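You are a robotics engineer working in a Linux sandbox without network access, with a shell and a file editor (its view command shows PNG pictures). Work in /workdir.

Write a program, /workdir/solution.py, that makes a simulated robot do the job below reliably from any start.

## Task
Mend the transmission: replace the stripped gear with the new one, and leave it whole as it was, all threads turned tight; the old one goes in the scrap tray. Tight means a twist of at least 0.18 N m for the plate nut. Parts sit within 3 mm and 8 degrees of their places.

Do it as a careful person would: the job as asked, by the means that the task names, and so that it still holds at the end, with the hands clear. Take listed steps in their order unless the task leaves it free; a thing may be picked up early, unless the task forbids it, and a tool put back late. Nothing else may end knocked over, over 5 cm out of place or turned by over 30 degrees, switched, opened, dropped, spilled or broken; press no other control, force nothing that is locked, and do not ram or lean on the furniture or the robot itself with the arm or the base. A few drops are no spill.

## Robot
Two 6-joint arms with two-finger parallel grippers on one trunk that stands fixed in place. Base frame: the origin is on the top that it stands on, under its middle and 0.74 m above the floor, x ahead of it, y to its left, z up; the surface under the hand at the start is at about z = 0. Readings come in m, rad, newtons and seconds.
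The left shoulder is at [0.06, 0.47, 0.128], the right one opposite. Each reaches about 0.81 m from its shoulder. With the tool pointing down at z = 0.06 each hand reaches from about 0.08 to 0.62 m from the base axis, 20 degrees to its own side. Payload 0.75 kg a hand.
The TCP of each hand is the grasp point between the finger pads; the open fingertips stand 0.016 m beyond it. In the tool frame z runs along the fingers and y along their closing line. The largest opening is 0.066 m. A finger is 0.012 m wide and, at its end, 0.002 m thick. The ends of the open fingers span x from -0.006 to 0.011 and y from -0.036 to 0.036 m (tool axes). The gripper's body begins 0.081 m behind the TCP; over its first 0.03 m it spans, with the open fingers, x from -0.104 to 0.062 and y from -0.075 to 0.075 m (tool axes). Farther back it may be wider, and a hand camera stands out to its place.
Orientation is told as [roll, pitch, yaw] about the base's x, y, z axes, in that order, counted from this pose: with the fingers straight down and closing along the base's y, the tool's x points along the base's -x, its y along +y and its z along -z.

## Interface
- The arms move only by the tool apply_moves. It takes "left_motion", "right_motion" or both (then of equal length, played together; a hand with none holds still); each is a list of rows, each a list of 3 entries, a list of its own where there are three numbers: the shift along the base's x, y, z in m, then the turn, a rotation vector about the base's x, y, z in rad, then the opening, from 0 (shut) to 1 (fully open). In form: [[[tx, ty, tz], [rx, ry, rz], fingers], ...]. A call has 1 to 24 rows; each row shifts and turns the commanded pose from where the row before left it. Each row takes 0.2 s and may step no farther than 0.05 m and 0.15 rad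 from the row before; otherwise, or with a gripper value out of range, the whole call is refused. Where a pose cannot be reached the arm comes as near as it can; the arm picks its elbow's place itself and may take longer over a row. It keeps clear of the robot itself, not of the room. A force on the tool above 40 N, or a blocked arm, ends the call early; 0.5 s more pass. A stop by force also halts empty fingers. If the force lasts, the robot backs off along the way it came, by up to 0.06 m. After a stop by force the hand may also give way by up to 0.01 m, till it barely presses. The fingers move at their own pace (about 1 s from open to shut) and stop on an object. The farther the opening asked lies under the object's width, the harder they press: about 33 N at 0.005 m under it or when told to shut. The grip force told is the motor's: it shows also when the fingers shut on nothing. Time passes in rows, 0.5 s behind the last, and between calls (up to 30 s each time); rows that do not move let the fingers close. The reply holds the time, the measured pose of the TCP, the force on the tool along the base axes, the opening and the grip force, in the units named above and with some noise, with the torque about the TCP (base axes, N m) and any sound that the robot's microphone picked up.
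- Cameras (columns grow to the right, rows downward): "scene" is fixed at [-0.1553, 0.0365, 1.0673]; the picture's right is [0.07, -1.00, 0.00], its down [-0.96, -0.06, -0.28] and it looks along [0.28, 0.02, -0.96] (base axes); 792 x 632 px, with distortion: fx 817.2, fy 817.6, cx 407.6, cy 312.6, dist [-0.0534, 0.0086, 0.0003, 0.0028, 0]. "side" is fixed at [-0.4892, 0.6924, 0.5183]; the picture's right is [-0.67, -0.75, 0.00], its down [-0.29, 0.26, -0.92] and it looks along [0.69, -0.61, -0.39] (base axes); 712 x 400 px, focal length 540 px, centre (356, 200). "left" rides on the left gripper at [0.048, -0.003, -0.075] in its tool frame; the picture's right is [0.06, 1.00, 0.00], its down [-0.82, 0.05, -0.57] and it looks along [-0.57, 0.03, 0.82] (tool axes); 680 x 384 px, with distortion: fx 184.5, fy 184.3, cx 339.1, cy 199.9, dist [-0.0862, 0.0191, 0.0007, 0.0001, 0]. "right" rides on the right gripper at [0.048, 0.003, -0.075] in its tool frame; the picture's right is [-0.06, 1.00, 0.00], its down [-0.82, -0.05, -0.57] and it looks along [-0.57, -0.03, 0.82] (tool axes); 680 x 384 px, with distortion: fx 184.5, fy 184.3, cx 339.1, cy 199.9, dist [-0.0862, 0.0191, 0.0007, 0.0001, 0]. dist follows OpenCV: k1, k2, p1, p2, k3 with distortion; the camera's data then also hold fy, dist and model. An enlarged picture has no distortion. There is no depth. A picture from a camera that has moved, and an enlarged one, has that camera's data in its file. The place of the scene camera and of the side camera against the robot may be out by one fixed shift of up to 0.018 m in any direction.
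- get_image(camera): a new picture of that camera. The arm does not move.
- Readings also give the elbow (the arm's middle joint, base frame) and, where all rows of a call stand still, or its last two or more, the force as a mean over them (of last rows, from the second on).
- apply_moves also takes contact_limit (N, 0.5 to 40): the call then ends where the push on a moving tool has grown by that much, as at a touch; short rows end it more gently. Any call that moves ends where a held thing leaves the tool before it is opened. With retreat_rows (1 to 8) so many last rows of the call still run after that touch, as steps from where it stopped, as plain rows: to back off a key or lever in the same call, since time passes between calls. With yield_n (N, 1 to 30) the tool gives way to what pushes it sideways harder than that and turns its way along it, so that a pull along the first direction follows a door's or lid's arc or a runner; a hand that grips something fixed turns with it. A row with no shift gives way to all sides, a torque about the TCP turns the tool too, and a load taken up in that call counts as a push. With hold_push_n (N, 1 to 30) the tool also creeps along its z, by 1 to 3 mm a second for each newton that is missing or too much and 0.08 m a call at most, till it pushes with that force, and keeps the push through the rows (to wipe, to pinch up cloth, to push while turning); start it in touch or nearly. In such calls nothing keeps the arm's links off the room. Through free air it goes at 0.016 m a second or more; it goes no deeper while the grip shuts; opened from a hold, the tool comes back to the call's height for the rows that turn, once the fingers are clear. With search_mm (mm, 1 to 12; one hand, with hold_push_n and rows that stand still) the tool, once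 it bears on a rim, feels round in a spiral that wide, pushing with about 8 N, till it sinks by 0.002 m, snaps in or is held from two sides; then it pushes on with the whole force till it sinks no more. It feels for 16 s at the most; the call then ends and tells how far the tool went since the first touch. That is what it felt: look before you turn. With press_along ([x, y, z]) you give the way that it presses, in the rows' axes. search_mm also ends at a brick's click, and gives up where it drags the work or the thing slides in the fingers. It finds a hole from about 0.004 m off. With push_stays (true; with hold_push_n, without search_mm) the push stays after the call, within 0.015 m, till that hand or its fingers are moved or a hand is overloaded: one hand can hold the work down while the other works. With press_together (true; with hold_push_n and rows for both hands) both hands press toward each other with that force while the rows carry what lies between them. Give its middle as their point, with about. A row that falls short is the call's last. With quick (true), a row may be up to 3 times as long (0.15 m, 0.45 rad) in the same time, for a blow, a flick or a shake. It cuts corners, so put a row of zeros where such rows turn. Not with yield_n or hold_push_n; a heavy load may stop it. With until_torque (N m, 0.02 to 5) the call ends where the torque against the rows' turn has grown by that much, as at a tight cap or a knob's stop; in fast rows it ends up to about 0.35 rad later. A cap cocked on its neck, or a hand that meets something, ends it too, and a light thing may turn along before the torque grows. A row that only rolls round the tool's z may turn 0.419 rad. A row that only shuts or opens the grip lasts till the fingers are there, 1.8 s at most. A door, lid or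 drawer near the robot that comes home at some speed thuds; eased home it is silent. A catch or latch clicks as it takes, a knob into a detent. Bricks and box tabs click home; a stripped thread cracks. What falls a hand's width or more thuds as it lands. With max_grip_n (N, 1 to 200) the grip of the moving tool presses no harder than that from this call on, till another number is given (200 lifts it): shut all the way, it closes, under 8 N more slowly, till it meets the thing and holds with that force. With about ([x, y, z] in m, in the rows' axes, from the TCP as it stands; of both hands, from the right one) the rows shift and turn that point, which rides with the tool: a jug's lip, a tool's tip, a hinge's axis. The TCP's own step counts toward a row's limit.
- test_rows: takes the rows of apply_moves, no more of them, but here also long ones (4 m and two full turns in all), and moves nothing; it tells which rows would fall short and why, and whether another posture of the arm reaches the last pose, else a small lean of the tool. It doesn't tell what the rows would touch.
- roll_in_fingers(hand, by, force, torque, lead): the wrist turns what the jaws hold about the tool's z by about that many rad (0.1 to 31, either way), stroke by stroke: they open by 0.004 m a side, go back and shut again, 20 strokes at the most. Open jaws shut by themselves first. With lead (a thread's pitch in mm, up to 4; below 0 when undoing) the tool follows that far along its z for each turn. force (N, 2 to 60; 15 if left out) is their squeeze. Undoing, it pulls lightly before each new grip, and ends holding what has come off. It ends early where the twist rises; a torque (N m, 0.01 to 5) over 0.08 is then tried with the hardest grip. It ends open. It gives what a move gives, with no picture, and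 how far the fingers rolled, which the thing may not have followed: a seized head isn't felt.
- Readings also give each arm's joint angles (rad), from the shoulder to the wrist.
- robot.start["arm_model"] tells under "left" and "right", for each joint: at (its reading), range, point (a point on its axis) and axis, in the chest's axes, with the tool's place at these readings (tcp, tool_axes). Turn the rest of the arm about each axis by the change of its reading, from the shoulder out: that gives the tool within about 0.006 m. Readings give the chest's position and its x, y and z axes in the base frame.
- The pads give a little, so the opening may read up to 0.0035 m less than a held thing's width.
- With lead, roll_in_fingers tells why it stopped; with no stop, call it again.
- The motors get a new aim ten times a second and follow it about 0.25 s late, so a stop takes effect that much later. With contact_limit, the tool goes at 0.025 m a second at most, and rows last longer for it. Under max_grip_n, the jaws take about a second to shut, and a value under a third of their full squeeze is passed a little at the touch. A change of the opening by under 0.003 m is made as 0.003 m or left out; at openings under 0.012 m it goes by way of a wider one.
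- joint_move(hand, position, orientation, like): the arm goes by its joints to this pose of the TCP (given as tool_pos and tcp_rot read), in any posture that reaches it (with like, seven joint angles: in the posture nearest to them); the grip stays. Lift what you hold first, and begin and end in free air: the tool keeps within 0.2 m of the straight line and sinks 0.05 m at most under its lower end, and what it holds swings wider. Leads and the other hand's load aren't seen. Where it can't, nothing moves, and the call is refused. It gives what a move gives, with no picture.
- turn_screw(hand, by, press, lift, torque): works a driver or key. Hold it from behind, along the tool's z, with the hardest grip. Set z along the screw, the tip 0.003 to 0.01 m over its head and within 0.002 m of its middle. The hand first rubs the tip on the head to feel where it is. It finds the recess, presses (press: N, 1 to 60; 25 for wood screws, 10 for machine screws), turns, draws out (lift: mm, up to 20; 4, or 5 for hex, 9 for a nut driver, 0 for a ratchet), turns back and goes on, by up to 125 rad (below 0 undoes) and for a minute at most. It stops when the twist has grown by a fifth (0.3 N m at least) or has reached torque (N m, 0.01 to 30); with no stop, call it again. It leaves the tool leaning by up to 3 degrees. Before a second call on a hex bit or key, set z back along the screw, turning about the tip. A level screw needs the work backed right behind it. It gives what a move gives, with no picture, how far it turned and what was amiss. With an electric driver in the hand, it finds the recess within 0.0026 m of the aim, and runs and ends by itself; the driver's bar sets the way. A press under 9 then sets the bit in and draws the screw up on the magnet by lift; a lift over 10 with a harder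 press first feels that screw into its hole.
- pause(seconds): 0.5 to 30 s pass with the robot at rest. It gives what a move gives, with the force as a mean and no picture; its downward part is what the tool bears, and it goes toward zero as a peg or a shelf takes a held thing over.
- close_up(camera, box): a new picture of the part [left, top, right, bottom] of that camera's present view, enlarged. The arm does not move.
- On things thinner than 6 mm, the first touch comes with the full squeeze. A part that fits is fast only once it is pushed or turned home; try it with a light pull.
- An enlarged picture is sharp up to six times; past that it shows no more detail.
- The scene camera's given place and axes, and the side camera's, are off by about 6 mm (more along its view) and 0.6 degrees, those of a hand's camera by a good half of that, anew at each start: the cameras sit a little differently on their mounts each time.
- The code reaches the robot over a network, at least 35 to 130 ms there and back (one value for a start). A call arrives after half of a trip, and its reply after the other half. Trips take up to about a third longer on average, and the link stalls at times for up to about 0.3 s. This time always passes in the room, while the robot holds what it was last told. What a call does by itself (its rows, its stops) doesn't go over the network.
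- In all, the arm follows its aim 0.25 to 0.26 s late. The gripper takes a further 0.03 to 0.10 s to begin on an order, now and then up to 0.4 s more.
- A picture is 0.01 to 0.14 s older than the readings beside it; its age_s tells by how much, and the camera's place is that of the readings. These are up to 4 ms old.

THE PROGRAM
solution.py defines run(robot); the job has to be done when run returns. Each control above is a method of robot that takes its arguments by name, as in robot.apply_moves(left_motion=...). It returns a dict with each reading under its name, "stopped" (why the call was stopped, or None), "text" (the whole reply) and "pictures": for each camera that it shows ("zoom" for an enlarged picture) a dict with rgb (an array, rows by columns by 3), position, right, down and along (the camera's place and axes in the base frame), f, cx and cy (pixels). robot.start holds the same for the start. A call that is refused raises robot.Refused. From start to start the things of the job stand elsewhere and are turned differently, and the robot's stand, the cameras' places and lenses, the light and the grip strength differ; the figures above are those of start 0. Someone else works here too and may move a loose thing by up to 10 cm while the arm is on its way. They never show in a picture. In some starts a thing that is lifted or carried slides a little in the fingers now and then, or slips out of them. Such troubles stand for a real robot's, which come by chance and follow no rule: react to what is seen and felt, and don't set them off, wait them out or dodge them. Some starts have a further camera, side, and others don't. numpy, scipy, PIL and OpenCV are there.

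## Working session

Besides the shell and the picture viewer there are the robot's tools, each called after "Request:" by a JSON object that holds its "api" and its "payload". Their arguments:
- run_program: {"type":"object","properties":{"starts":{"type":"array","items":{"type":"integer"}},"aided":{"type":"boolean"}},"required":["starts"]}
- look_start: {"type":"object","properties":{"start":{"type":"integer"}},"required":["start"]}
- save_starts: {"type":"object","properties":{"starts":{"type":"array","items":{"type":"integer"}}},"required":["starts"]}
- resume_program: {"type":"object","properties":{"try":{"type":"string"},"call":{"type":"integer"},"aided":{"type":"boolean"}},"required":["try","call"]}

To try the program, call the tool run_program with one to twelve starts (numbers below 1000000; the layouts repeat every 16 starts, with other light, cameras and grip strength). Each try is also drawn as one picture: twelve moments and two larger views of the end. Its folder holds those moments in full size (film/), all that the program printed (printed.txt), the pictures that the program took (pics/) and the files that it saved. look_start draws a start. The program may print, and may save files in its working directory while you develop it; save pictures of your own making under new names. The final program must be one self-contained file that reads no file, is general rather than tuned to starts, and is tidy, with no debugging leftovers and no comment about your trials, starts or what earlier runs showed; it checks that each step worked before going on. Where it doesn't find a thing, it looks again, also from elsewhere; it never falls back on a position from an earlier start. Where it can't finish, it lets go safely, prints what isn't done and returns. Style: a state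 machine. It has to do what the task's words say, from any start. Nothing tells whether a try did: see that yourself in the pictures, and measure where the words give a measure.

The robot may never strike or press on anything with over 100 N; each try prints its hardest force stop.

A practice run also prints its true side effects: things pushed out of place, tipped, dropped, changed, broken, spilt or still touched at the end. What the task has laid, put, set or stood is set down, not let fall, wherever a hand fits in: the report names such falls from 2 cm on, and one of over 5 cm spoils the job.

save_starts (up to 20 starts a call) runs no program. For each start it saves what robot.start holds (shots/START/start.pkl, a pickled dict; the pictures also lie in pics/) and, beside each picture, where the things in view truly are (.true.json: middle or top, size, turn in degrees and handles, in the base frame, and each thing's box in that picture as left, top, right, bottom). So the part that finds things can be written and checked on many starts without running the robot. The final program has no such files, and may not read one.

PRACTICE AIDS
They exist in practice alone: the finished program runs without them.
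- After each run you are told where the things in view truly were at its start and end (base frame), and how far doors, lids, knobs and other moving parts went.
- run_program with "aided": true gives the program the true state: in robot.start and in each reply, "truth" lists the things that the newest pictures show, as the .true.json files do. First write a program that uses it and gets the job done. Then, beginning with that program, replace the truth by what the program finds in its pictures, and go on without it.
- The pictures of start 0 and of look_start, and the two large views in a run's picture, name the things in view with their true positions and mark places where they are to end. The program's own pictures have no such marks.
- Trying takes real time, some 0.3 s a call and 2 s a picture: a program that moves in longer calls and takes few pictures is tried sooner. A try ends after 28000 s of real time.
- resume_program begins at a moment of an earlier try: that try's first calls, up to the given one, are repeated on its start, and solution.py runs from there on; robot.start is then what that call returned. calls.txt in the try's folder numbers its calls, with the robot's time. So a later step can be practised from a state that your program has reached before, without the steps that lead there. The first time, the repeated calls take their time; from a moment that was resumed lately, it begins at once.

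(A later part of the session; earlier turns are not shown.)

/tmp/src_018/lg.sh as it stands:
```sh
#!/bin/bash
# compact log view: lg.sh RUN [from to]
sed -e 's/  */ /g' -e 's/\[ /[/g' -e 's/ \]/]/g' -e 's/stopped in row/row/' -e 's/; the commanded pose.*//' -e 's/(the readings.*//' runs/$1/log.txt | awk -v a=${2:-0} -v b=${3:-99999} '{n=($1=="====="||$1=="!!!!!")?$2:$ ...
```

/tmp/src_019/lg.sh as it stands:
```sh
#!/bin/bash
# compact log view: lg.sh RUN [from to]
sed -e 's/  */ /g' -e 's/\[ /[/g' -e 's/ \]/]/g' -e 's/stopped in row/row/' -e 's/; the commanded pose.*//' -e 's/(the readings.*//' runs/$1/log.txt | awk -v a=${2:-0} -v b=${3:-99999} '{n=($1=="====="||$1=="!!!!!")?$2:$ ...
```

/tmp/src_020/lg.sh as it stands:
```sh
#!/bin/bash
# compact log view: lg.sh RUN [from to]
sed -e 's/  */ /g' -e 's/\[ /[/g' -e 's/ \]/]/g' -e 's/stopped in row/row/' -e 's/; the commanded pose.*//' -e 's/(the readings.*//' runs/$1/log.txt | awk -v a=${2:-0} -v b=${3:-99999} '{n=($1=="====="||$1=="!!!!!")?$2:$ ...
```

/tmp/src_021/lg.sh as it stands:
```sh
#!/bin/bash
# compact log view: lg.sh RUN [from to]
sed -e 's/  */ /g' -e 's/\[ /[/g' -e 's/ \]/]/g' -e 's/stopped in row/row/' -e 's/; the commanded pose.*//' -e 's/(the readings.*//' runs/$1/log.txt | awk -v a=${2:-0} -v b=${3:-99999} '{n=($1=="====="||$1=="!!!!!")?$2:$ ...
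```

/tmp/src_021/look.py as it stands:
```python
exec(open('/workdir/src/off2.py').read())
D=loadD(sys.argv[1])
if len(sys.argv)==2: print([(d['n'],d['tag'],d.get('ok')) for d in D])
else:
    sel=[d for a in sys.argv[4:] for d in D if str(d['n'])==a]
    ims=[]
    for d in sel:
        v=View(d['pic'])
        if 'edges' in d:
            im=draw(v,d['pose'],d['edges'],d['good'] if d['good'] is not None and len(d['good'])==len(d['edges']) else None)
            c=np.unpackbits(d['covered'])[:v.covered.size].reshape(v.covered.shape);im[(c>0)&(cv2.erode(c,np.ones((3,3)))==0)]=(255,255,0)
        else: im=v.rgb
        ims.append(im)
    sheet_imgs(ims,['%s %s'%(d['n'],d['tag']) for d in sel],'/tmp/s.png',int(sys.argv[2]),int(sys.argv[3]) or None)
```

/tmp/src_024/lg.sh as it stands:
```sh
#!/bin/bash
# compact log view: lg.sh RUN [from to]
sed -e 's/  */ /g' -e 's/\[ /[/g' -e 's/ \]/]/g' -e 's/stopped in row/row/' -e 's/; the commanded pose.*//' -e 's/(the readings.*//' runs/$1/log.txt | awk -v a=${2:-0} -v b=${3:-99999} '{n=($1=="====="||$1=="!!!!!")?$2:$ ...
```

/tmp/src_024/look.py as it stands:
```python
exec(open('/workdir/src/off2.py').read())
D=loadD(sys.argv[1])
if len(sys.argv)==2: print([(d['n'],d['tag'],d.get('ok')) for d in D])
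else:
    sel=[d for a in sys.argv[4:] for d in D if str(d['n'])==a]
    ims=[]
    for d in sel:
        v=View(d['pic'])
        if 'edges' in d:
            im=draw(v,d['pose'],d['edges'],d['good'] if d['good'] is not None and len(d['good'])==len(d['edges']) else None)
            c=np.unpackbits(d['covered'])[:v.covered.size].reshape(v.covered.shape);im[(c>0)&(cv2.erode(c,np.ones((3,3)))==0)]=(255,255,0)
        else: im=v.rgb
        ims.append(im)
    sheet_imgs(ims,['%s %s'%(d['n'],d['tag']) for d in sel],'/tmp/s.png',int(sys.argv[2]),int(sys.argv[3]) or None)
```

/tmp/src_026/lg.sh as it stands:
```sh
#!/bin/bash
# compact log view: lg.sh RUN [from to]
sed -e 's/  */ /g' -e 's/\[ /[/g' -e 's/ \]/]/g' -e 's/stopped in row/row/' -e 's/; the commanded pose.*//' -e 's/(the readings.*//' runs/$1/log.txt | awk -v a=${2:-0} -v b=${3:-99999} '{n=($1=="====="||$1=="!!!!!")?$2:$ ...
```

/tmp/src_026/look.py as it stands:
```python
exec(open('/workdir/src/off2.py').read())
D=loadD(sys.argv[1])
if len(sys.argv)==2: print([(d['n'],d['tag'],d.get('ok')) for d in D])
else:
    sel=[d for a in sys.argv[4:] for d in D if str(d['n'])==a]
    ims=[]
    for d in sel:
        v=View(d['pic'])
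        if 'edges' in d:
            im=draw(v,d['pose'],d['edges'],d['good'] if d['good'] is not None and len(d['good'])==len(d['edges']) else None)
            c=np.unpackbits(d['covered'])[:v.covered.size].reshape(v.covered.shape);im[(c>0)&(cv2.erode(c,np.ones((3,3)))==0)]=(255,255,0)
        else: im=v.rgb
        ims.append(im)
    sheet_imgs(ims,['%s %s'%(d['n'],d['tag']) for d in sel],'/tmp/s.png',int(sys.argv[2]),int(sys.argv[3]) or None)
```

View /workdir/runs/028_start134/film.png

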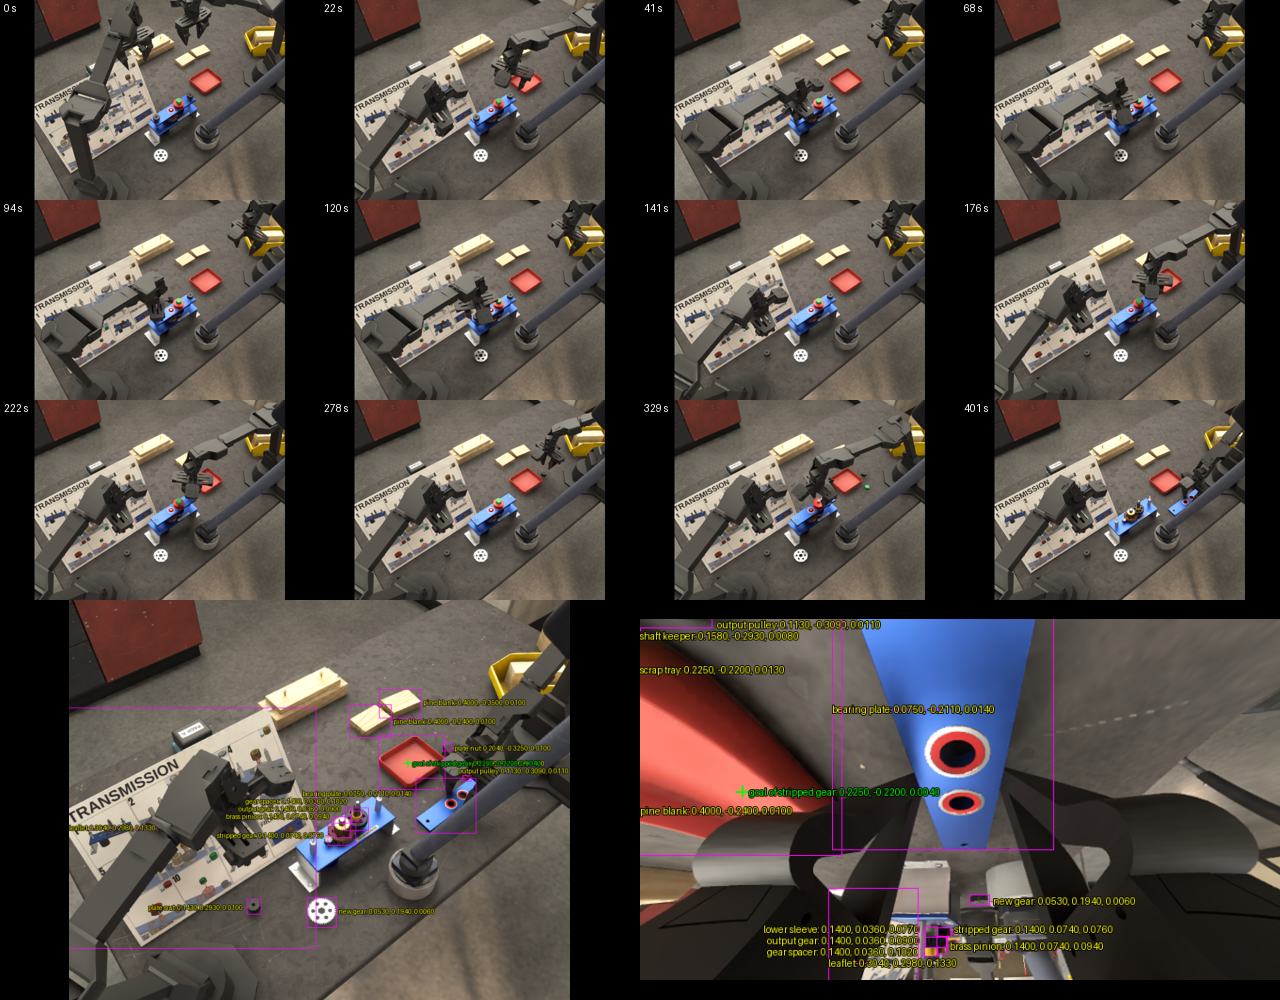

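```bash
cd /workdir; src/lg.sh 028_start134 205 300 210
```

```text
205 r rise<travel<grip_on_rig t308 [126.3 -278.7 190.7] [-0.3 0.2 180.] lag [0.4 1.7 7.9] F [-1.1, 0.8, -3.3] Mz -0.02 w 0.057 0.1 
206 r travel<grip_on_rig t310 [129.2 28.4 191.8] [0.1 0.1 90.8] lag [-1.9 3. 7.2] F [-1.2, -8.6, -2.9] Mz 0.0 w 0.057 0.1 
207 sight_fixed True share 0.88 n 332 strain 0.8 fits 1 0.0s moved [0.2 0.1 -0.1] [0.06 -0.01 -0.01]
208 r grip_on_rig t312 [128.9 30.7 149.] [-0. 0.2 90.3] lag [-0.9 1.1 3.4] F [-0.6, 0.2, 1.4] Mz 0.04 w 0.057 0.1 
209 sight_fixed True share 0.78 n 208 strain 0.3 fits 1 0.0s moved [0.2 -0.1 -0.] [0.02 0.02 0.03]
210 r grip_on_rig t313 [128.6 30.9 138.9] [0. 0. 90.2] lag [-0.9 0.2 18.3] F [1.7, 12.2, 1.6] Mz 0.0 w 0.057 0.1 
211 r settle<grip_on_rig t314 [128.6 30.8 134.7] [0. -0. 90.2] lag [-0.4 0.1 18.4] F [2.6, 12.1, 1.4] Mz 0.0 w 0.057 0.1 
212 r set_fingers<shut_on<grip_on_rig t316 [128.4 30.9 134.1] [0.1 -0.1 90.2] lag [-0.2 1.4 14.1] F [-0.6, 0.1, 0.1] Mz 0.02 w 0.0406 31.5 
===== 212 lift_off pulley
213 r lift_off t317 [128.6 31.1 147.8] [0.1 -0.1 90.2] load [128.5 30.8 130.7] [0. 0. 90.6] lag [-0.4 2.1 13.4] F [-1.1, -6.1, -3.1] Mz -0.01 w 0.0406 32.0 
214 r lift_off t318 [128.4 30.8 159.6] [0.1 -0.1 90.2] load [128.4 30.4 142.5] [0. 0. 90.6] lag [-0.3 1.7 15.1] F [-1.0, -4.1, -3.7] Mz 0.01 w 0.0406 31.9 
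215 r lift_off t320 [128.4 30.3 171.8] [0.2 0. 90.1] load [128.4 29.9 154.7] [0. 0.1 90.5] lag [-0.3 2.4 7.7] F [-1.6, -6.7, -2.7] Mz 0.02 w 0.0 23.6 ['row 3 (right hand): the held thing left the tool
!!!!! 215 lift_off the right arm was stopped: row 3 (right hand): the held thing left the tool
===== 215 recover pulley
216 r set_fingers<recover t321 [128.5 30.4 171.9] [0. -0. 90.1] load [128.5 30. 154.9] [-0.1 0.1 90.5] lag [-0.6 0.2 13.2] F [-0.6, -5.2, -1.6] Mz 0.01 w 0.0 23.7 
217 r set_fingers<let_go<recover t323 [129.3 30.8 171.9] [-0.2 -0.1 90.1] load [129.4 30.5 154.8] [-0.3 -0. 90.5] lag [-1.3 -0.2 13.5] F [0.4, 2.3, 1.8] Mz 0.0 w 0.013 0.1 
218 r rise<recover t324 [129.4 31.4 187.7] [-0.2 -0.3 90.1] lag [-0.4 1. 11.1] F [-2.3, -9.6, -3.1] Mz -0.02 w 0.013 0.0 
219 r resync<rise<recover t324 [129.8 31.5 187.1] [-0.3 -0.1 90.1] lag [-0.9 0.7 11.6] F [1.1, 7.5, 3.3] Mz 0.01 w 0.013 0.1 
===== 219 choose pulley
===== 219 find pulley
220 r travel<find t326 [129.2 30.4 192.4] [-0.1 -0.1 90.5] lag [-1.1 0.4 13.1] F [0.5, 2.0, 1.3] Mz -0.04 w 0.0656 0.0 
221 sight_fixed True share 0.74 n 341 strain 0.5 fits 1 0.0s moved [-0.1 -0.1 -0.2] [0.01 0.07 -0.09]
222 foot_on_rig pulley True share 0.84 n 57 strain 1.2 fits 1 1.2s proud -0.8 [0.2 0.7 90.6]
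===== 222 choose pulley
===== 222 grip_on_rig pulley
223 r travel<grip_on_rig t327 [128.1 30.6 185.9] [0.2 0.1 90.6] lag [-0.4 -0.5 12.5] F [1.0, 7.5, 3.0] Mz 0.02 w 0.0566 0.0 
224 sight_fixed True share 0.87 n 327 strain 0.5 fits 1 0.0s moved [0.1 -0.1 -0.1] [0.03 0.05 0.01]
225 foot_on_rig pulley True share 0.81 n 55 strain 1.2 fits 1 1.1s proud -0.7 [0.2 0.7 90.6]
226 r grip_on_rig t329 [128.2 30.6 148.7] [0.1 0.3 90.7] lag [0.9 -0.4 18.2] F [1.0, 11.6, 1.3] Mz -0.01 w 0.0566 0.1 
227 sight_fixed True share 0.80 n 211 strain 0.5 fits 1 0.0s moved [0.2 0.1 0.3] [0. -0.05 0.06]
228 r grip_on_rig t330 [129.3 30. 138.2] [-0.2 -0. 90.8] lag [-0.1 0.5 19.3] F [2.5, 12.1, 1.4] Mz -0.03 w 0.0566 0.0 
229 r settle<grip_on_rig t331 [127.6 31.4 135.3] [0.1 -0.4 90.8] lag [0.5 0.5 3.6] F [0.4, 0.7, 2.2] Mz 0.05 w 0.0566 0.2 
230 r settle<grip_on_rig t332 [127.8 30.3 132.5] [0.2 0.1 90.8] lag [1.5 1.4 7.6] F [-0.6, -6.9, -0.6] Mz -0.03 w 0.0566 0.1 
231 r settle<grip_on_rig t332 [128.8 29.9 135.4] [-0.1 0.2 90.8] lag [1.1 2.3 14.2] F [-2.0, -5.5, -2.6] Mz -0.02 w 0.0566 0.1 
232 r set_fingers<shut_on<grip_on_rig t334 [128.5 30.1 135.6] [-0.2 0.2 90.9] lag [0.9 1.2 12.7] F [0.4, 5.1, 0.4] Mz -0.03 w 0.0406 31.7 
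===== 232 lift_off pulley
233 r lift_off t336 [128.3 29.9 146.3] [-0.2 0.3 90.9] load [128.4 30.3 127.] [0. 0.1 90.6] lag [0.9 1.6 15.1] F [0.1, -5.1, -3.3] Mz -0.04 w 0.0406 31.7 
234 r lift_off t337 [128.4 29.8 157.7] [-0.2 0.3 90.9] load [128.5 30.3 138.4] [0.1 0.1 90.5] lag [0.6 1.3 14.3] F [-1.2, -4.8, -3.3] Mz 0.02 w 0.0406 31.6 
235 r lift_off t338 [128.8 29.8 167.4] [-0.2 0.3 90.8] load [128.9 30.2 148.1] [0. 0.1 90.5] lag [0.3 1.7 8.7] F [-1.9, -9.3, -3.4] Mz 0.0 w 0.0406 31.8 
236 r lift_off t339 [128.7 29.4 174.6] [-0.2 0.3 90.8] load [128.8 29.8 155.3] [0. 0.1 90.5] lag [-0.2 1.5 13.8] F [-0.9, -5.7, -4.2] Mz -0.01 w 0.0406 31.7 
===== 236 check_grasp pulley
237 sight_held pulley True share 0.87 n 74 strain 0.4 fits 1 1.3s grasp [-0.6 -0. 18.9] [0.1 -0.5 -0.8] change [-0.2 -0.4 -0.4 0.1 -0. 0.4]
===== 237 park pulley
238 r rise<travel<park t340 [127.9 28.7 189.1] [-0.1 0. 90.9] load [128. 29.3 170.2] [-0. -0.5 90.1] lag [1.8 1.7 8.2] F [-1.4, -9.9, -4.3] Mz -0.02 w 0.0406 32.0 
239 r travel<park t342 [133.8 -89.4 170.6] [0. -0.1 90.5] load [133.8 -88.8 151.7] [0.1 -0.6 89.7] lag [5.3 -158.2 -81.4] F [0.6, 0.0, -0.6] Mz 0.01 w 0.0 24.6 ['heard: thud', 'row 7 (right hand): the held thin
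!!!!! 239 park the right arm was stopped: row 7 (right hand): the held thing left the tool
===== 239 recover pulley
240 r set_fingers<recover t344 [133.8 -89.4 170.6] [0. -0.1 90.5] load [133.8 -88.8 151.7] [0.1 -0.6 89.7] lag [1. 2.2 9.] F [0.2, 0.1, -0.1] Mz 0.01 w 0.0 24.3 
241 r set_fingers<let_go<recover t345 [133.8 -89.4 170.6] [0. -0.1 90.5] load [133.8 -88.8 151.7] [0.1 -0.6 89.7] lag [1. 2.2 9.] F [1.0, 0.8, -0.3] Mz -0.02 w 0.013 0.2 
242 r rise<recover t346 [133.7 -90.2 188.9] [0.1 0.4 90.5] lag [0.9 2.4 17.2] F [0.1, 0.6, -2.6] Mz 0.02 w 0.013 0.1 
243 r resync<rise<recover t347 [134. -89.8 189.7] [-0. 0.2 90.4] lag [0.7 2. 16.3] F [0.1, -1.4, -0.7] Mz -0.01 w 0.013 0.1 
===== 243 choose pulley
===== 243 find pulley
244 r travel<search<find t348 [134.3 -88.3 228.2] [-0. 0.2 89.9] lag [-0.4 2. 6.6] F [-0.7, -5.6, -3.1] Mz 0.02 w 0.0655 0.0 
246 sight_lying pulley False share 0.07 n 7 strain 0.0 fits 1 1.3s moved [0. 0. 0.] [0. 0. 0.]
247 sight_lying pulley False share 0.14 n 14 strain 0.0 fits 1 0.9s moved [0. 0. 0.] [0. 0. 0.]
248 sight_lying pulley False share 0.09 n 9 strain 0.2 fits 1 1.0s moved [0. 0. 0.] [0. 0. 0.]
249 sight_lying pulley False share 0.08 n 8 strain 0.1 fits 1 1.0s moved [0. 0. 0.] [0. 0. 0.]
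250 r travel<search<find t350 [139.8 -250.3 190.4] [0.1 -0.1 90.2] lag [-0.3 -0.1 4.] F [1.4, 4.1, 1.4] Mz 0.03 w 0.0655 0.0 
251 r travel<search<find t352 [80.6 -250. 230.8] [-0.1 -0.2 90.] lag [-0.6 0.8 7.4] F [-0.6, -0.1, -2.6] Mz -0.01 w 0.0655 0.1 
253 sight_lying pulley True share 0.74 n 73 strain 0.1 fits 1 1.6s moved [-0. -0. 0.1] [-0.01 -0. -0.] at [107.7 -316.4 0.] 70.1 off [-0.3 -0.4 0.]
===== 253 choose pulley
===== 253 grip_on_rig plate
254 r travel<grip_on_rig t354 [126.6 53.9 189.2] [-0.5 -3.7 90.6] lag [1.6 2.3 8.2] F [-2.2, -10.4, -4.1] Mz 0.04 w 0.0595 0.1 
255 sight_fixed True share 0.86 n 353 strain 0.1 fits 1 0.0s moved [0.3 -0. -0.2] [0.05 0.03 -0.02]
256 r grip_on_rig t356 [127.6 55.2 138.9] [-0. -0.2 90.4] lag [1.9 0.6 3.8] F [0.2, 0.8, 2.4] Mz -0.01 w 0.0595 0.1 
257 sight_fixed True share 0.85 n 279 strain 0.3 fits 1 0.0s moved [0.3 -0. -0.2] [0.02 0.01 0.06]
258 r grip_on_rig t357 [128.1 55.7 135.8] [-0. -0.2 90.3] lag [1. 0.3 6.6] F [0.1, 3.6, 2.3] Mz 0.04 w 0.0595 0.1 
259 r settle<grip_on_rig t358 [127.9 54.3 122.4] [0. 0.3 90.5] lag [1.4 1.2 11.5] F [1.0, 6.7, 2.3] Mz -0.07 w 0.0595 0.0 
260 r settle<grip_on_rig t359 [129.6 55.3 127.2] [-0.5 -0. 90.4] lag [0.3 2.2 13.3] F [-1.1, -6.6, -2.5] Mz 0.01 w 0.0595 0.1 
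261 r settle<grip_on_rig t360 [128.9 55.2 124.] [-0.3 0. 90.5] lag [-1. 0.8 11.1] F [1.0, 5.9, 2.1] Mz 0.04 w 0.0595 0.0 
262 r set_fingers<shut_on<grip_on_rig t362 [128.4 55.3 124.] [-0.3 0. 90.4] lag [0.1 1.5 12.5] F [-0.4, -0.3, -1.4] Mz 0.03 w 0.0434 32.0 
===== 262 lift_off plate
263 r lift_off t363 [127.9 54.7 134.1] [-0.3 0.1 90.4] load [128. 54.3 117.6] [-0.1 0. 0.6] lag [0.3 2.5 15.5] F [-0.6, -7.8, -4.9] Mz -0.02 w 0.0434 31.4 
264 r lift_off t364 [128. 55.2 140.7] [-0.2 0.4 90.4] load [128.1 54.7 124.2] [-0.4 0.1 0.6] lag [0.7 2. 10.6] F [-2.0, -9.6, -5.0] Mz -0.01 w 0.0434 31.7 
265 r lift_off t365 [128.1 55.1 154.5] [-0.3 0. 90.4] load [128.2 54.8 137.9] [-0. 0. 0.5] lag [0.4 1.4 11.8] F [-1.8, -11.1, -5.3] Mz -0.04 w 0.0434 31.6 
266 r lift_off t366 [128.1 55.5 160.7] [-0.2 0.5 90.4] load [128.2 55. 144.2] [-0.5 0.1 0.5] lag [0.5 1.4 10.7] F [-2.3, -11.5, -5.2] Mz 0.02 w 0.0434 31.9 
267 r lift_off t368 [128.7 54.9 168.4] [-0.2 0.3 90.3] load [128.8 54.5 151.9] [-0.3 0.1 0.5] lag [-0.1 0.7 17.] F [-1.5, -7.6, -6.3] Mz 0.01 w 0.0434 31.7 
===== 267 check_grasp plate
268 sight_held plate True share 0.89 n 196 strain 0.0 fits 1 1.3s grasp [0.3 0. 16.6] [0.1 0.2 -89.9] change [0.1 -0.1 -0.1 -0. 0.1 -0.]
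===== 268 park plate
269 r rise<travel<park t369 [128. 55.3 185.3] [-0.3 -3.4 90.2] load [128.1 56. 168.8] [3.4 -0.1 0.3] lag [0.8 -2.3 23.5] F [2.8, 15.1, 1.4] Mz 0.0 w 0.0434 32.0 
270 r travel<park t372 [139.9 -249.5 160.] [0.1 -0.2 90.1] load [139.9 -249.7 143.5] [0.3 0.3 0.1] lag [1.8 1.7 10.6] F [-0.3, 0.2, -4.8] Mz 0.01 w 0.0434 31.9 
271 r travel<park t374 [66.1 -220.9 128.7] [0.1 0.4 89.9] load [66.1 -221.3 112.1] [-0.4 0.3 -0.] lag [-1.4 2.3 1.2] F [-0.9, 0.2, 0.8] Mz -0.01 w 0.0434 31.5 
273 r set_down<park t376 [65.2 -219.9 50.8] [-0.2 0.4 90.1] load [65.3 -220.2 34.2] [-0.3 0. 0.1] lag [-1.2 1.6 1.] F [1.9, 0.6, 1.6] Mz -0.04 w 0.0434 31.9 
274 sight_held plate True share 0.91 n 200 strain 0.0 fits 1 1.2s grasp [0.2 0.1 16.7] [0.1 0.3 -89.8] change [0. 0.1 0.1 -0. 0.1 -0.1]
275 r set_down<park t377 [64.6 -219.7 28.1] [-0.3 0.1 90.] load [64.6 -219.9 11.3] [-0. -0. 0.2] lag [-0.7 1.1 0.1] F [-0.6, -0.4, 4.1] Mz 0.04 w 0.0436 31.8 
276 r settle<set_down<park t378 [63.9 -218.6 25.9] [-0.3 -0. 89.7] load [63.9 -218.8 9.2] [0.1 -0. -0.1] lag [0.3 -0. -1.9] F [-1.3, -2.9, 18.7] Mz -0.09 w 0.0434 31.7 
!!!!! 276 park the place for the plate is not free
===== 276 recover plate
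277 r rise<recover t380 [63.1 -219.4 190.] [0.2 -0.2 89.4] load [63. -219.5 173.3] [0.3 0.4 -0.4] lag [-0.4 3.1 10.7] F [0.2, 1.3, -5.1] Mz 0.05 w 0.0434 32.0 
===== 277 park plate
278 r travel<park t381 [63.7 -219.1 191.2] [0.1 -0.3 90.] load [63.7 -219.2 174.5] [0.4 0.4 0.2] lag [1.6 1.1 4.9] F [0.1, 2.1, -0.4] Mz 0.0 w 0.0434 32.0 
280 r set_down<park t383 [64.6 -219.6 51.9] [-0.3 0.4 90.4] load [64.6 -219.9 35.2] [-0.3 -0. 0.5] lag [0.9 1.5 0.3] F [-0.4, 0.6, 0.4] Mz 0.03 w 0.0434 31.6 
281 sight_held plate True share 0.88 n 193 strain 6.4 fits 3 1.3s grasp [0.7 0. 16.9] [-5.2 0.3 -89.9] change [-5.3 0. -0.1 0. -0.5 -0.2]
282 r set_down<park t385 [64. -220.4 28.4] [-0.2 -5.2 90.] load [64. -219.5 11.5] [-0.1 0. 0.1] lag [1.2 2.3 2.3] F [0.0, 1.6, 1.5] Mz -0.02 w 0.0436 31.7 
283 r settle<set_down<park t385 [64.3 -219.3 26.3] [-0.3 -5.5 89.9] load [64.3 -218.4 9.5] [0.3 0. 0.] lag [1.2 -0.1 -2.3] F [-2.2, -2.1, 15.0] Mz -0.1 w 0.0434 31.6 
!!!!! 283 park the place for the plate is not free
===== 283 recover plate
284 r rise<recover t388 [66.6 -219.6 190.2] [-0.5 -0.5 89.8] load [66.7 -220.2 173.3] [-4.7 -0.2 -0.1] lag [-1.2 3.1 9.7] F [0.1, -0.2, -4.5] Mz 0.0 w 0.0434 31.6 
===== 284 park plate
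285 r travel<park t389 [64. -220.5 190.6] [0.2 -0.2 89.8] load [64. -221.2 173.7] [-5. 0.5 -0.1] lag [0. 1.8 4.6] F [0.2, 0.4, -3.4] Mz 0.01 w 0.0434 31.4 
287 r set_down<park t391 [64.8 -220.2 51.1] [-0.5 -4.9 90.2] load [65. -219.4 34.2] [-0.3 -0.2 0.2] lag [0.5 1.3 0.6] F [0.1, -0.1, 0.3] Mz -0.02 w 0.0434 31.9 
288 sight_held plate True share 0.86 n 189 strain 6.5 fits 3 1.5s grasp [1.1 0. 17.1] [-10.6 0.2 -90.] change [-5.3 -0.1 -0.1 -0. -0.4 -0.3]
289 r set_down<park t392 [64.7 -221.3 28.3] [-0. -10.3 89.7] load [64.7 -219.4 11.3] [-0.3 0.1 -0.3] lag [0.5 0.9 -0.] F [0.2, 0.8, 4.3] Mz 0.0 w 0.0436 32.4 
290 r settle<set_down<park t393 [64. -220.7 26.5] [0. -10.9 89.7] load [64. -218.5 9.5] [0.3 0.2 -0.2] lag [1.1 -0.3 -2.3] F [-1.8, -4.0, 17.8] Mz -0.1 w 0.0434 32.0 
!!!!! 290 park the place for the plate is not free
===== 290 recover plate
291 r rise<recover t395 [63.6 -220.7 188.] [0. -0.1 89.7] load [63.6 -221.8 170.9] [-10.5 0.2 -0.3] lag [-0.1 3.7 6.3] F [-1.4, -4.5, -4.8] Mz 0.02 w 0.0434 32.0 
===== 291 park plate
292 r travel<park t396 [63.9 -221.5 190.4] [0.1 0.1 90.] load [63.9 -222.6 173.3] [-10.6 0.2 0.] lag [1.8 1.7 10.2] F [-0.3, 0.9, -5.3] Mz 0.0 w 0.0434 31.8 
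294 r set_down<park t398 [66. -222.2 52.9] [-0.2 -10.5 89.7] load [66.1 -220.1 35.9] [-0. -0.1 -0.3] lag [-0.1 1.9 0.2] F [0.7, 0.5, 0.9] Mz -0.04 w 0.0434 32.0 
295 sight_held plate True share 0.87 n 188 strain 6.9 fits 3 1.4s grasp [1.6 0. 17.1] [-16. -0. -90.] change [-5.5 -0.2 -0.1 0. -0.5 -0.1]
296 r set_down<park t400 [64.9 -223.3 28.5] [-0.1 -15.9 90.2] load [64.9 -220.2 11.5] [-0.2 -0.2 0.2] lag [0.9 1.8 0.3] F [-0.8, 0.5, 2.8] Mz 0.01 w 0.0436 31.8 
297 r settle<set_down<park t401 [64.6 -220.6 26.6] [0.2 -16.7 89.7] load [64.6 -217.2 9.7] [0.7 0.1 -0.3] lag [0.7 -0.9 -2.2] F [-1.8, -2.5, 13.6] Mz -0.08 w 0.0434 32.6 
!!!!! 297 park the place for the plate is not free
===== 297 recover plate
```

```bash
cd /workdir; src/lg.sh 028_start137 272 330 210; python3 src/look.py 028_start137 | tr ')' '\n' | awk -F'[(,]' '{print}' | tail -70 | head -30
```

```text
272 r settle<grip_on_rig t405 [154.7 38.4 117.3] [0.1 -0.1 90.5] lag [0.5 0.9 7.7] F [0.2, 2.0, 1.8] Mz -0.01 w 0.0356 0.1 
273 r settle<grip_on_rig t406 [155.3 38.1 115.9] [-0.1 -0.1 90.5] lag [0.9 0.6 7.4] F [0.2, 4.2, 1.8] Mz 0.0 w 0.0356 0.0 
274 r set_fingers<shut_on<grip_on_rig t408 [155. 38.6 115.7] [-0.3 -0.1 90.6] lag [1.1 1.8 11.9] F [0.5, 4.4, 1.8] Mz -0.03 w 0.0198 32.9 
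===== 274 lift_off spacer
275 r lift_off t409 [155.1 39.1 126.4] [-0.3 -0. 90.7] load [155.2 38.4 107.2] [-0. 0.1 90.4] lag [0.9 2.5 23.2] F [0.3, 3.2, -2.4] Mz -0.03 w 0.0198 32.9 
276 r lift_off t411 [155.1 39. 138.5] [-0.2 0.1 90.8] load [155.2 38.3 119.3] [0. 0.2 90.6] lag [0.7 1.9 21.6] F [0.4, -1.6, -3.1] Mz 0.0 w 0.0198 32.8 
277 r lift_off t412 [154.8 39.3 150.9] [-0.2 0. 91.] load [154.9 38.5 131.7] [0. 0.2 90.8] lag [1. 1. 21.5] F [-0.6, -2.9, -4.4] Mz 0.03 w 0.0198 33.1 
278 r lift_off t413 [155.5 39.5 164.6] [-0.5 -0.2 90.6] load [155.7 38.8 145.3] [-0.2 -0.1 90.4] lag [0.5 0. 20.2] F [0.2, -1.4, -3.6] Mz 0.03 w 0.0198 33.2 
279 r lift_off t414 [155.5 38.8 171.2] [-0.4 -0.2 90.6] load [155.7 38.1 152.] [-0.2 -0.1 90.4] lag [-0.2 1.2 17.8] F [0.2, -2.9, -3.2] Mz 0.01 w 0.0198 32.7 
===== 279 check_grasp spacer
280 sight_held spacer True share 0.84 n 61 strain 0.1 fits 1 0.8s grasp [0.5 -0. 19.2] [0.2 -0.1 -0.4] change [-0. -0.2 -0.2 0.3 -0. -0.]
===== 280 park spacer
281 r rise<travel<park t415 [157.2 39.6 190.2] [-0.1 0.1 90.4] load [157.3 39.1 171.] [0.1 0. 90.] lag [0.7 0.6 7.3] F [-1.1, -10.5, -3.5] Mz -0.01 w 0.0198 33.2 
282 r travel<park t419 [140.2 -251.9 82.9] [-0.1 0.2 90.1] load [140.3 -252.4 63.6] [0.2 0.2 89.7] lag [-1. -1.6 2.7] F [1.2, 4.8, -0.8] Mz -0.02 w 0.0198 32.7 
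283 r travel<park t421 [124. -262.7 83.7] [0.1 -0.2 179.8] load [124.4 -262.7 64.5] [0.4 -0.3 179.4] lag [-1.8 0.2 2.5] F [1.2, 4.3, -0.6] Mz -0.01 w 0.0198 32.6 
285 r set_down<park t422 [124.7 -262.4 52.8] [-0.3 -0.2 179.5] load [125.1 -262.2 33.6] [-0.1 -0.3 179.1] lag [-0.9 2.2 -0.8] F [0.2, -0.3, 2.3] Mz 0.03 w 0.0198 32.9 
286 sight_held spacer True share 0.88 n 67 strain 0.0 fits 1 1.0s grasp [0.5 -0.1 19.2] [0.2 -0.1 -0.5] change [-0.1 -0. -0.1 -0. -0. 0.1]
287 r set_down<park t424 [123.8 -260. 29.6] [-0.1 0.1 -179.6] load [124.3 -259.9 10.4] [0.1 -0. 179.9] lag [-0.3 0.9 -0.9] F [-0.1, 1.5, 2.5] Mz 0.03 w 0.0198 32.8 
288 r settle<set_down<park t425 [125.1 -260.3 26.2] [-0.2 0.2 -179.7] load [125.7 -260.1 7.] [-0. 0.1 179.8] lag [-0.5 0.8 -1.1] F [1.4, 0.8, 2.9] Mz 0.0 w 0.0198 33.0 
289 r set_down<park t426 [124.6 -259.5 19.8] [-0.4 0.1 179.9] load [125.2 -259.4 0.6] [-0.2 -0.1 179.4] lag [-0.6 -0.1 -0.7] F [-0.2, 0.2, 8.6] Mz 0.01 w 0.0198 32.6 
290 r set_down<park t427 [124.8 -258.5 19.7] [-0.7 0.1 179.8] load [125.3 -258.2 0.5] [-0.5 0. 179.3] lag [-0.4 -1.2 -3.7] F [-1.7, -5.4, 24.1] Mz -0.03 w 0.0198 33.1 
291 r set_fingers<let_go<set_down t429 [125.3 -258.4 19.8] [-0.7 0.2 179.8] load [125.8 -258.1 0.6] [-0.6 0. 179.3] lag [0.4 4.6 3.1] F [-0.4, -0.3, -2.5] Mz -0.03 w 0.0328 0.1 
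292 r set_down<park t430 [125.1 -255.6 71.4] [-1.1 -0. 179.5] lag [1.4 4.7 7.] F [1.3, -0.8, -3.3] Mz -0.02 w 0.0328 0.0 
293 sight_lying spacer False share 0.25 n 23 strain 1.7 fits 1 0.9s moved [0. 0. 0.] [0. 0. 0.]
!!!!! 293 park the spacer does not lie where it was put
===== 293 recover spacer
294 r rise<recover t432 [125.2 -256.7 190.5] [-0.8 0.2 179.2] lag [0.9 3.5 8.6] F [0.7, -0.6, -3.6] Mz 0.01 w 0.0328 0.1 
===== 294 choose spacer
===== 294 find spacer
295 r travel<search<find t434 [125.7 -256.8 232.] [-0.1 0. 90.2] lag [0.1 1.7 4.8] F [-0.2, -2.4, -3.7] Mz 0.06 w 0.0658 0.1 
297 sight_lying spacer False share 0.12 n 11 strain 0.0 fits 1 0.8s moved [0. 0. 0.] [0. 0. 0.]
298 sight_lying spacer False share 0.16 n 15 strain 0.0 fits 1 0.9s moved [0. 0. 0.] [0. 0. 0.]
299 sight_lying spacer False share 0.17 n 16 strain 0.2 fits 1 1.0s moved [0. 0. 0.] [0. 0. 0.]
300 sight_lying spacer False share 0.13 n 12 strain 0.1 fits 1 0.6s moved [0. 0. 0.] [0. 0. 0.]
301 r travel<search<find t436 [79.6 -248.8 229.4] [-0.1 0.6 90.2] lag [-0.7 4.3 3.7] F [0.5, -3.2, -2.3] Mz 0.02 w 0.0658 0.0 
303 sight_lying spacer False share 0.18 n 17 strain 0.3 fits 1 0.7s moved [0. 0. 0.] [0. 0. 0.]
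304 sight_lying spacer False share 0.15 n 14 strain 0.0 fits 1 0.8s moved [0. 0. 0.] [0. 0. 0.]
305 sight_lying spacer False share 0.22 n 20 strain 0.1 fits 1 1.0s moved [0. 0. 0.] [0. 0. 0.]
306 sight_lying spacer False share 0.14 n 13 strain 0.0 fits 1 0.9s moved [0. 0. 0.] [0. 0. 0.]
307 r travel<search<find t438 [140.8 -251.3 188.] [-0. 0.4 90.1] lag [-0.2 1.5 -0.7] F [-0.6, 0.6, 2.3] Mz 0.01 w 0.0658 0.1 
308 r travel<search<find t440 [148.3 -99.6 228.8] [0.2 0.3 89.9] lag [0.6 2.6 7.1] F [-0.8, -5.0, -3.7] Mz 0.0 w 0.0658 0.1 
310 sight_lying spacer False share 0.13 n 12 strain 0.0 fits 1 0.9s moved [0. 0. 0.] [0. 0. 0.]
311 sight_lying spacer False share 0.22 n 20 strain 0.0 fits 1 0.8s moved [0. 0. 0.] [0. 0. 0.]
312 sight_lying spacer False share 0.13 n 12 strain 0.0 fits 1 0.9s moved [0. 0. 0.] [0. 0. 0.]
313 sight_lying spacer False share 0.04 n 4 strain 0.0 fits 1 0.9s moved [0. 0. 0.] [0. 0. 0.]
314 r travel<search<find t443 [139.9 -249.3 190.6] [-0.1 -0.1 90.1] lag [1.1 -1.4 2.5] F [0.1, 3.2, 2.0] Mz -0.03 w 0.0658 0.0 
315 r travel<search<find t444 [199.5 -248.3 227.8] [0.1 -0. 89.7] lag [2.5 0.4 6.7] F [-1.8, -2.6, -3.1] Mz -0.03 w 0.0658 0.0 
317 sight_lying spacer False share 0.11 n 10 strain 0.0 fits 1 0.8s moved [0. 0. 0.] [0. 0. 0.]
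318 sight_lying spacer False share 0.20 n 18 strain 0.0 fits 1 0.6s moved [0. 0. 0.] [0. 0. 0.]
319 sight_lying spacer False share 0.17 n 16 strain 0.0 fits 1 0.7s moved [0. 0. 0.] [0. 0. 0.]
320 sight_lying spacer False share 0.15 n 14 strain 0.1 fits 1 0.8s moved [0. 0. 0.] [0. 0. 0.]
321 r travel<search<find t447 [219.7 -2.8 232.4] [-0. 0.1 90.3] lag [1.5 2.4 7.3] F [-2.7, -9.3, -4.1] Mz 0.02 w 0.0658 0.1 
323 sight_lying spacer False share 0.03 n 3 strain 0.0 fits 1 0.7s moved [0. 0. 0.] [0. 0. 0.]
324 sight_lying spacer False share 0.07 n 6 strain 0.0 fits 1 0.7s moved [0. 0. 0.] [0. 0. 0.]
325 sight_lying spacer False share 0.10 n 9 strain 0.0 fits 1 0.7s moved [0. 0. 0.] [0. 0. 0.]
326 sight_lying spacer False share 0.07 n 6 strain 0.0 fits 1 0.7s moved [0. 0. 0.] [0. 0. 0.]
!!!!! 326 find the spacer is not to be seen
===== 326 recover spacer
===== 326 choose spacer
===== 326 find spacer
327 r travel<search<find t450 [143.5 -248.2 190.8] [-0.1 -0.6 89.6] lag [-3.3 -0.7 3.1] F [0.3, 3.2, 1.2] Mz 0.02 w 0.0658 0.1 
328 r travel<search<find t451 [125.7 -258.3 231.9] [-0.3 -0.3 90.] lag [-1.1 1.1 7.7] F [-0.1, 0.0, -3.1] Mz 0.02 w 0.0658 0.1 
330 sight_lying spacer False share 0.18 n 17 strain 0.3 fits 1 1.4s moved [0. 0. 0.] [0. 0. 0.]
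, (343, 'sight_lying spacer', False
, (344, 'sight_lying spacer', False
, (345, 'sight_lying spacer', False
, (346, 'sight_lying spacer', False
, (350, 'sight_lying spacer', False
, (351, 'sight_lying spacer', False
, (352, 'sight_lying spacer', False
, (353, 'sight_lying spacer', False
, (356, 'sight_lying spacer', False
, (357, 'sight_lying spacer', False
, (358, 'sight_lying spacer', False
, (359, 'sight_lying spacer', False
, (363, 'sight_lying spacer', False
, (364, 'sight_lying spacer', False
, (365, 'sight_lying spacer', False
, (366, 'sight_lying spacer', False
, (369, 'sight_lying spacer', False
, (370, 'sight_lying spacer', False
, (371, 'sight_lying spacer', False
, (372, 'sight_lying spacer', False
, (376, 'sight_lying spacer', False
, (377, 'sight_lying spacer', False
, (378, 'sight_lying spacer', False
, (382, 'sight_lying spacer', False
, (383, 'sight_lying spacer', False
, (384, 'sight_lying spacer', False
, (385, 'sight_lying spacer', False
, (389, 'sight_lying spacer', False
, (390, 'sight_lying spacer', False
, (391, 'sight_lying spacer', False
```

```bash
cd /workdir; src/lg.sh 028_start138 238 272 210
```

```text
238 r set_down<park t346 [-23.1 -191.3 19.4] [0.2 0.3 90.3] load [-23.1 -191.5 0.6] [0. -0.1 91.6] lag [-0.2 0.7 -0.7] F [0.6, 1.1, 2.8] Mz 0.05 w 0.0406 33.7 
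239 r set_down<park t347 [-24.3 -187.5 18.8] [0.4 -0.3 90.2] load [-24.4 -187.5 -0.] [0.2 -0.7 91.6] lag [-1.5 6. 2.3] F [1.0, -4.4, 9.0] Mz 0.02 w 0.0406 32.7 
240 r set_fingers<let_go<set_down t348 [-24.8 -186.1 18.9] [0.5 -0.8 90.4] load [-25. -185.9 0.] [0.3 -1.2 91.7] lag [-0.3 2.2 4.6] F [-1.1, 3.6, 0.5] Mz 0.05 w 0.0536 0.0 
241 r set_down<park t350 [-24. -184.6 69.6] [0.4 -1.2 90.3] lag [-2.1 5.2 10.4] F [0.2, 0.1, -3.7] Mz -0.02 w 0.0536 0.1 
242 sight_lying pulley True share 0.96 n 94 strain 2.8 fits 1 1.5s moved [-0. 0.3 0.7] [-0.03 -0.15 -0.01] at [-24.7 -186.4 -0.] 90.1 off [-0.3 1.1 0.]
===== 242 choose pulley
===== 242 grip_on_rig plate
243 r rise<travel<grip_on_rig t352 [-23.5 -184.1 189.6] [0.3 -0.3 90.2] lag [-1.6 1.3 11.9] F [-0.8, 1.4, -3.5] Mz -0.05 w 0.0597 0.0 
244 r travel<grip_on_rig t354 [139.1 -250.2 187.8] [0.2 0.5 90.1] lag [0.8 -3.3 4.3] F [0.6, 4.0, 2.3] Mz 0.0 w 0.0597 0.1 
245 r travel<grip_on_rig t356 [145. 60.1 196.1] [-0.6 -4.2 90.4] lag [-0.3 3.2 6.6] F [-1.2, -10.2, -3.6] Mz -0.02 w 0.0597 0.1 
246 sight_fixed True share 0.91 n 367 strain 1.0 fits 1 0.0s moved [0.2 -0. -0.] [0.05 0.03 0.06]
247 r grip_on_rig t358 [145. 62.1 139.1] [0. -0.5 90.3] lag [0.7 2. 2.9] F [1.2, 1.5, 3.1] Mz 0.0 w 0.0597 0.0 
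248 sight_fixed True share 0.79 n 244 strain 0.2 fits 1 0.0s moved [0.2 -0.2 -0.1] [0.04 0.05 0.01]
249 r grip_on_rig t359 [144.5 63. 126.8] [0.4 0.3 90.4] lag [1.4 1.1 5.9] F [-0.6, -5.3, -0.2] Mz 0.0 w 0.0597 0.0 
250 r set_fingers<shut_on<grip_on_rig t362 [144.6 65.1 132.9] [0.3 -0.3 90.4] lag [1.5 -0.2 8.9] F [-1.9, -7.2, -1.8] Mz 0.01 w 0.0 24.5 
!!!!! 250 grip_on_rig the fingers read 0.0000 m on the plate
===== 250 recover plate
251 r rise<recover t363 [144. 65.8 193.2] [-0.8 -4.2 90.6] lag [0.1 -1.6 22.7] F [-0.4, -0.2, -4.0] Mz 0.01 w 0.0 25.4 
===== 251 choose plate
===== 251 find plate
252 r travel<find t364 [146.4 63.7 187.9] [-0.5 -4. 90.3] lag [1.5 -3.1 19.2] F [2.1, 8.3, 0.4] Mz -0.01 w 0.066 0.0 
253 sight_fixed True share 0.73 n 165 strain 0.3 fits 1 0.0s moved [0.1 -0.3 0.2] [0.04 0.05 0.04]
254 foot_on_rig plate True share 0.88 n 192 strain 0.1 fits 1 1.5s proud 0.1 [0.1 0.1 0.2]
===== 254 choose plate
===== 254 grip_on_rig plate
255 r travel<grip_on_rig t366 [145. 61.7 189.4] [-0.5 -3.4 90.5] lag [-1.2 -1.8 22.4] F [-0.3, 3.9, -2.9] Mz 0.0 w 0.06 0.1 
256 sight_fixed True share 0.91 n 362 strain 0.4 fits 1 0.0s moved [-0.1 -0.1 -0.] [-0. 0.04 -0.01]
257 foot_on_rig plate True share 0.89 n 195 strain 0.1 fits 1 0.9s proud -0.1 [0.1 0.1 0.3]
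258 r grip_on_rig t367 [144.9 61.9 142.] [-0.1 -0.3 90.5] lag [0.5 1.6 1.7] F [-0.7, 1.3, 2.3] Mz -0.02 w 0.06 0.0 
259 sight_fixed True share 0.79 n 247 strain 0.3 fits 1 0.0s moved [0.1 0.1 -0.1] [0.01 -0.03 -0.04]
260 r grip_on_rig t369 [144.7 61.8 128.7] [-0. -0.1 90.6] lag [0.5 2. 4.8] F [-0.7, 2.2, 2.6] Mz -0.03 w 0.06 0.0 
261 r settle<grip_on_rig t369 [144.9 62.1 125.5] [0.1 0.1 90.7] lag [1.3 3.8 6.9] F [-1.2, -6.1, 0.9] Mz -0.02 w 0.06 0.1 
262 r set_fingers<shut_on<grip_on_rig t371 [145.2 62.9 126.3] [0. -0.1 90.7] lag [1. 2.1 14.] F [-0.5, -3.7, 0.0] Mz -0.01 w 0.0435 32.8 
===== 262 lift_off plate
263 r lift_off t372 [145.8 63.5 140.8] [-0.1 -0.4 90.6] load [145.9 63.4 121.9] [0.3 -0.2 0.3] lag [0.7 2.7 14.3] F [-2.3, -15.1, -6.4] Mz 0.03 w 0.0435 32.8 
264 r lift_off t374 [145.7 63.8 150.4] [0. -0.2 90.6] load [145.7 63.6 131.5] [0.1 -0. 0.3] lag [0.4 2.5 11.2] F [-3.0, -13.6, -6.0] Mz -0.01 w 0.0435 32.6 
265 r lift_off t375 [146. 62.8 158.1] [0.1 0.2 90.6] load [145.9 62.5 139.3] [-0.3 0.1 0.2] lag [0.3 3. 12.9] F [-1.7, -11.0, -5.7] Mz -0.03 w 0.0435 33.5 
266 r lift_off t376 [146.1 63.6 168.1] [0. -0.1 90.4] load [146.1 63.4 149.2] [-0. 0. 0.1] lag [0.1 2.1 10.7] F [-1.9, -8.5, -4.4] Mz 0.0 w 0.0435 32.6 
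267 r lift_off t377 [145.2 63.4 175.4] [0.3 -0.4 90.4] load [145.1 63.2 156.5] [0.3 0.3 0.1] lag [0.9 1.2 15.5] F [-1.5, -7.9, -5.8] Mz 0.0 w 0.0435 32.4 
===== 267 check_grasp plate
268 sight_held plate True share 0.90 n 198 strain 0.1 fits 1 1.2s grasp [0.5 0.1 18.8] [0. 0. -90.3] change [0.1 0.1 0.1 -0.1 -0.2 0.1]
===== 268 park plate
269 r rise<travel<park t378 [145. 63. 189.] [-0.5 -3.8 90.5] load [145.1 63.7 170.3] [3.8 -0.4 0.2] lag [-0.6 -0.5 21.2] F [2.4, 14.6, 3.2] Mz -0.01 w 0.0435 32.8 
270 r travel<park t382 [138.4 -247.7 162.2] [-0.2 -0.3 89.8] load [138.4 -248.1 143.4] [0.4 -0.1 -0.4] lag [5. 3.4 11.4] F [-0.9, 0.4, -5.3] Mz -0.02 w 0.0435 32.8 
271 r travel<park t383 [57. -217. 132.2] [-0.3 0.4 90.5] load [57. -217.6 113.4] [-0.4 -0.2 0.2] lag [-1.3 0.4 -1.6] F [0.2, 0.5, 0.4] Mz 0.05 w 0.0435 33.0 
```

```bash
cd /workdir; python3 src/look.py 028_start137 3 520 286 293 297 303 305 ; ls runs/028_start137/pics | sed -n '1,400p' | grep -E '^(293|296|297|302)'; cat src/off2.py; sed -n 1,93p src/off.py | grep -n "def "
```

```text
296_zoom.json
296_zoom.png
import pickle,sys,json,time
sys.path.insert(0,'/workdir/src')
for f in('a_vision','b_arm','c_models','d_hand','e_bench','f_job'): exec(compile(open('/workdir/src/%s.py'%f).read(),f,'exec'))
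s=open('/workdir/src/off.py').read();exec(s[s.index('from show'):s.index('from scipy.optimize')])
7:def loadD(run):
12:def view_of(D,i):
19:def rect(v,c,half,n=600,grid=True,gain=1.0):
26:def draw(v,pose,edges,good=None,up=1):
33:def finger_hull(w,s,x0=.0025):
36:def covered(v,d):
40:def bundle(items,P,fixed=(),reaches=(6,5,4,3,2,2),weak=.003):
51:            def res(Pq,pose): return ((v.project(apply(pose,np.vstack(list(it['model'](Pq,eye)[0].values()))[idx,:3]))-tg)*n).sum(1)
73:def teeth(c,n,tip,root,wt,wr,phase,ch,side=1,k=1):
80:def rounded_side(eye,a,b,out,top,bottom,r,ch,n):
86:def cog(z,n,tip,root,wt,wr,phase,ch,side=1,k=1):
89:def drum(eye,r,z0,z1,ch,n=24):
```

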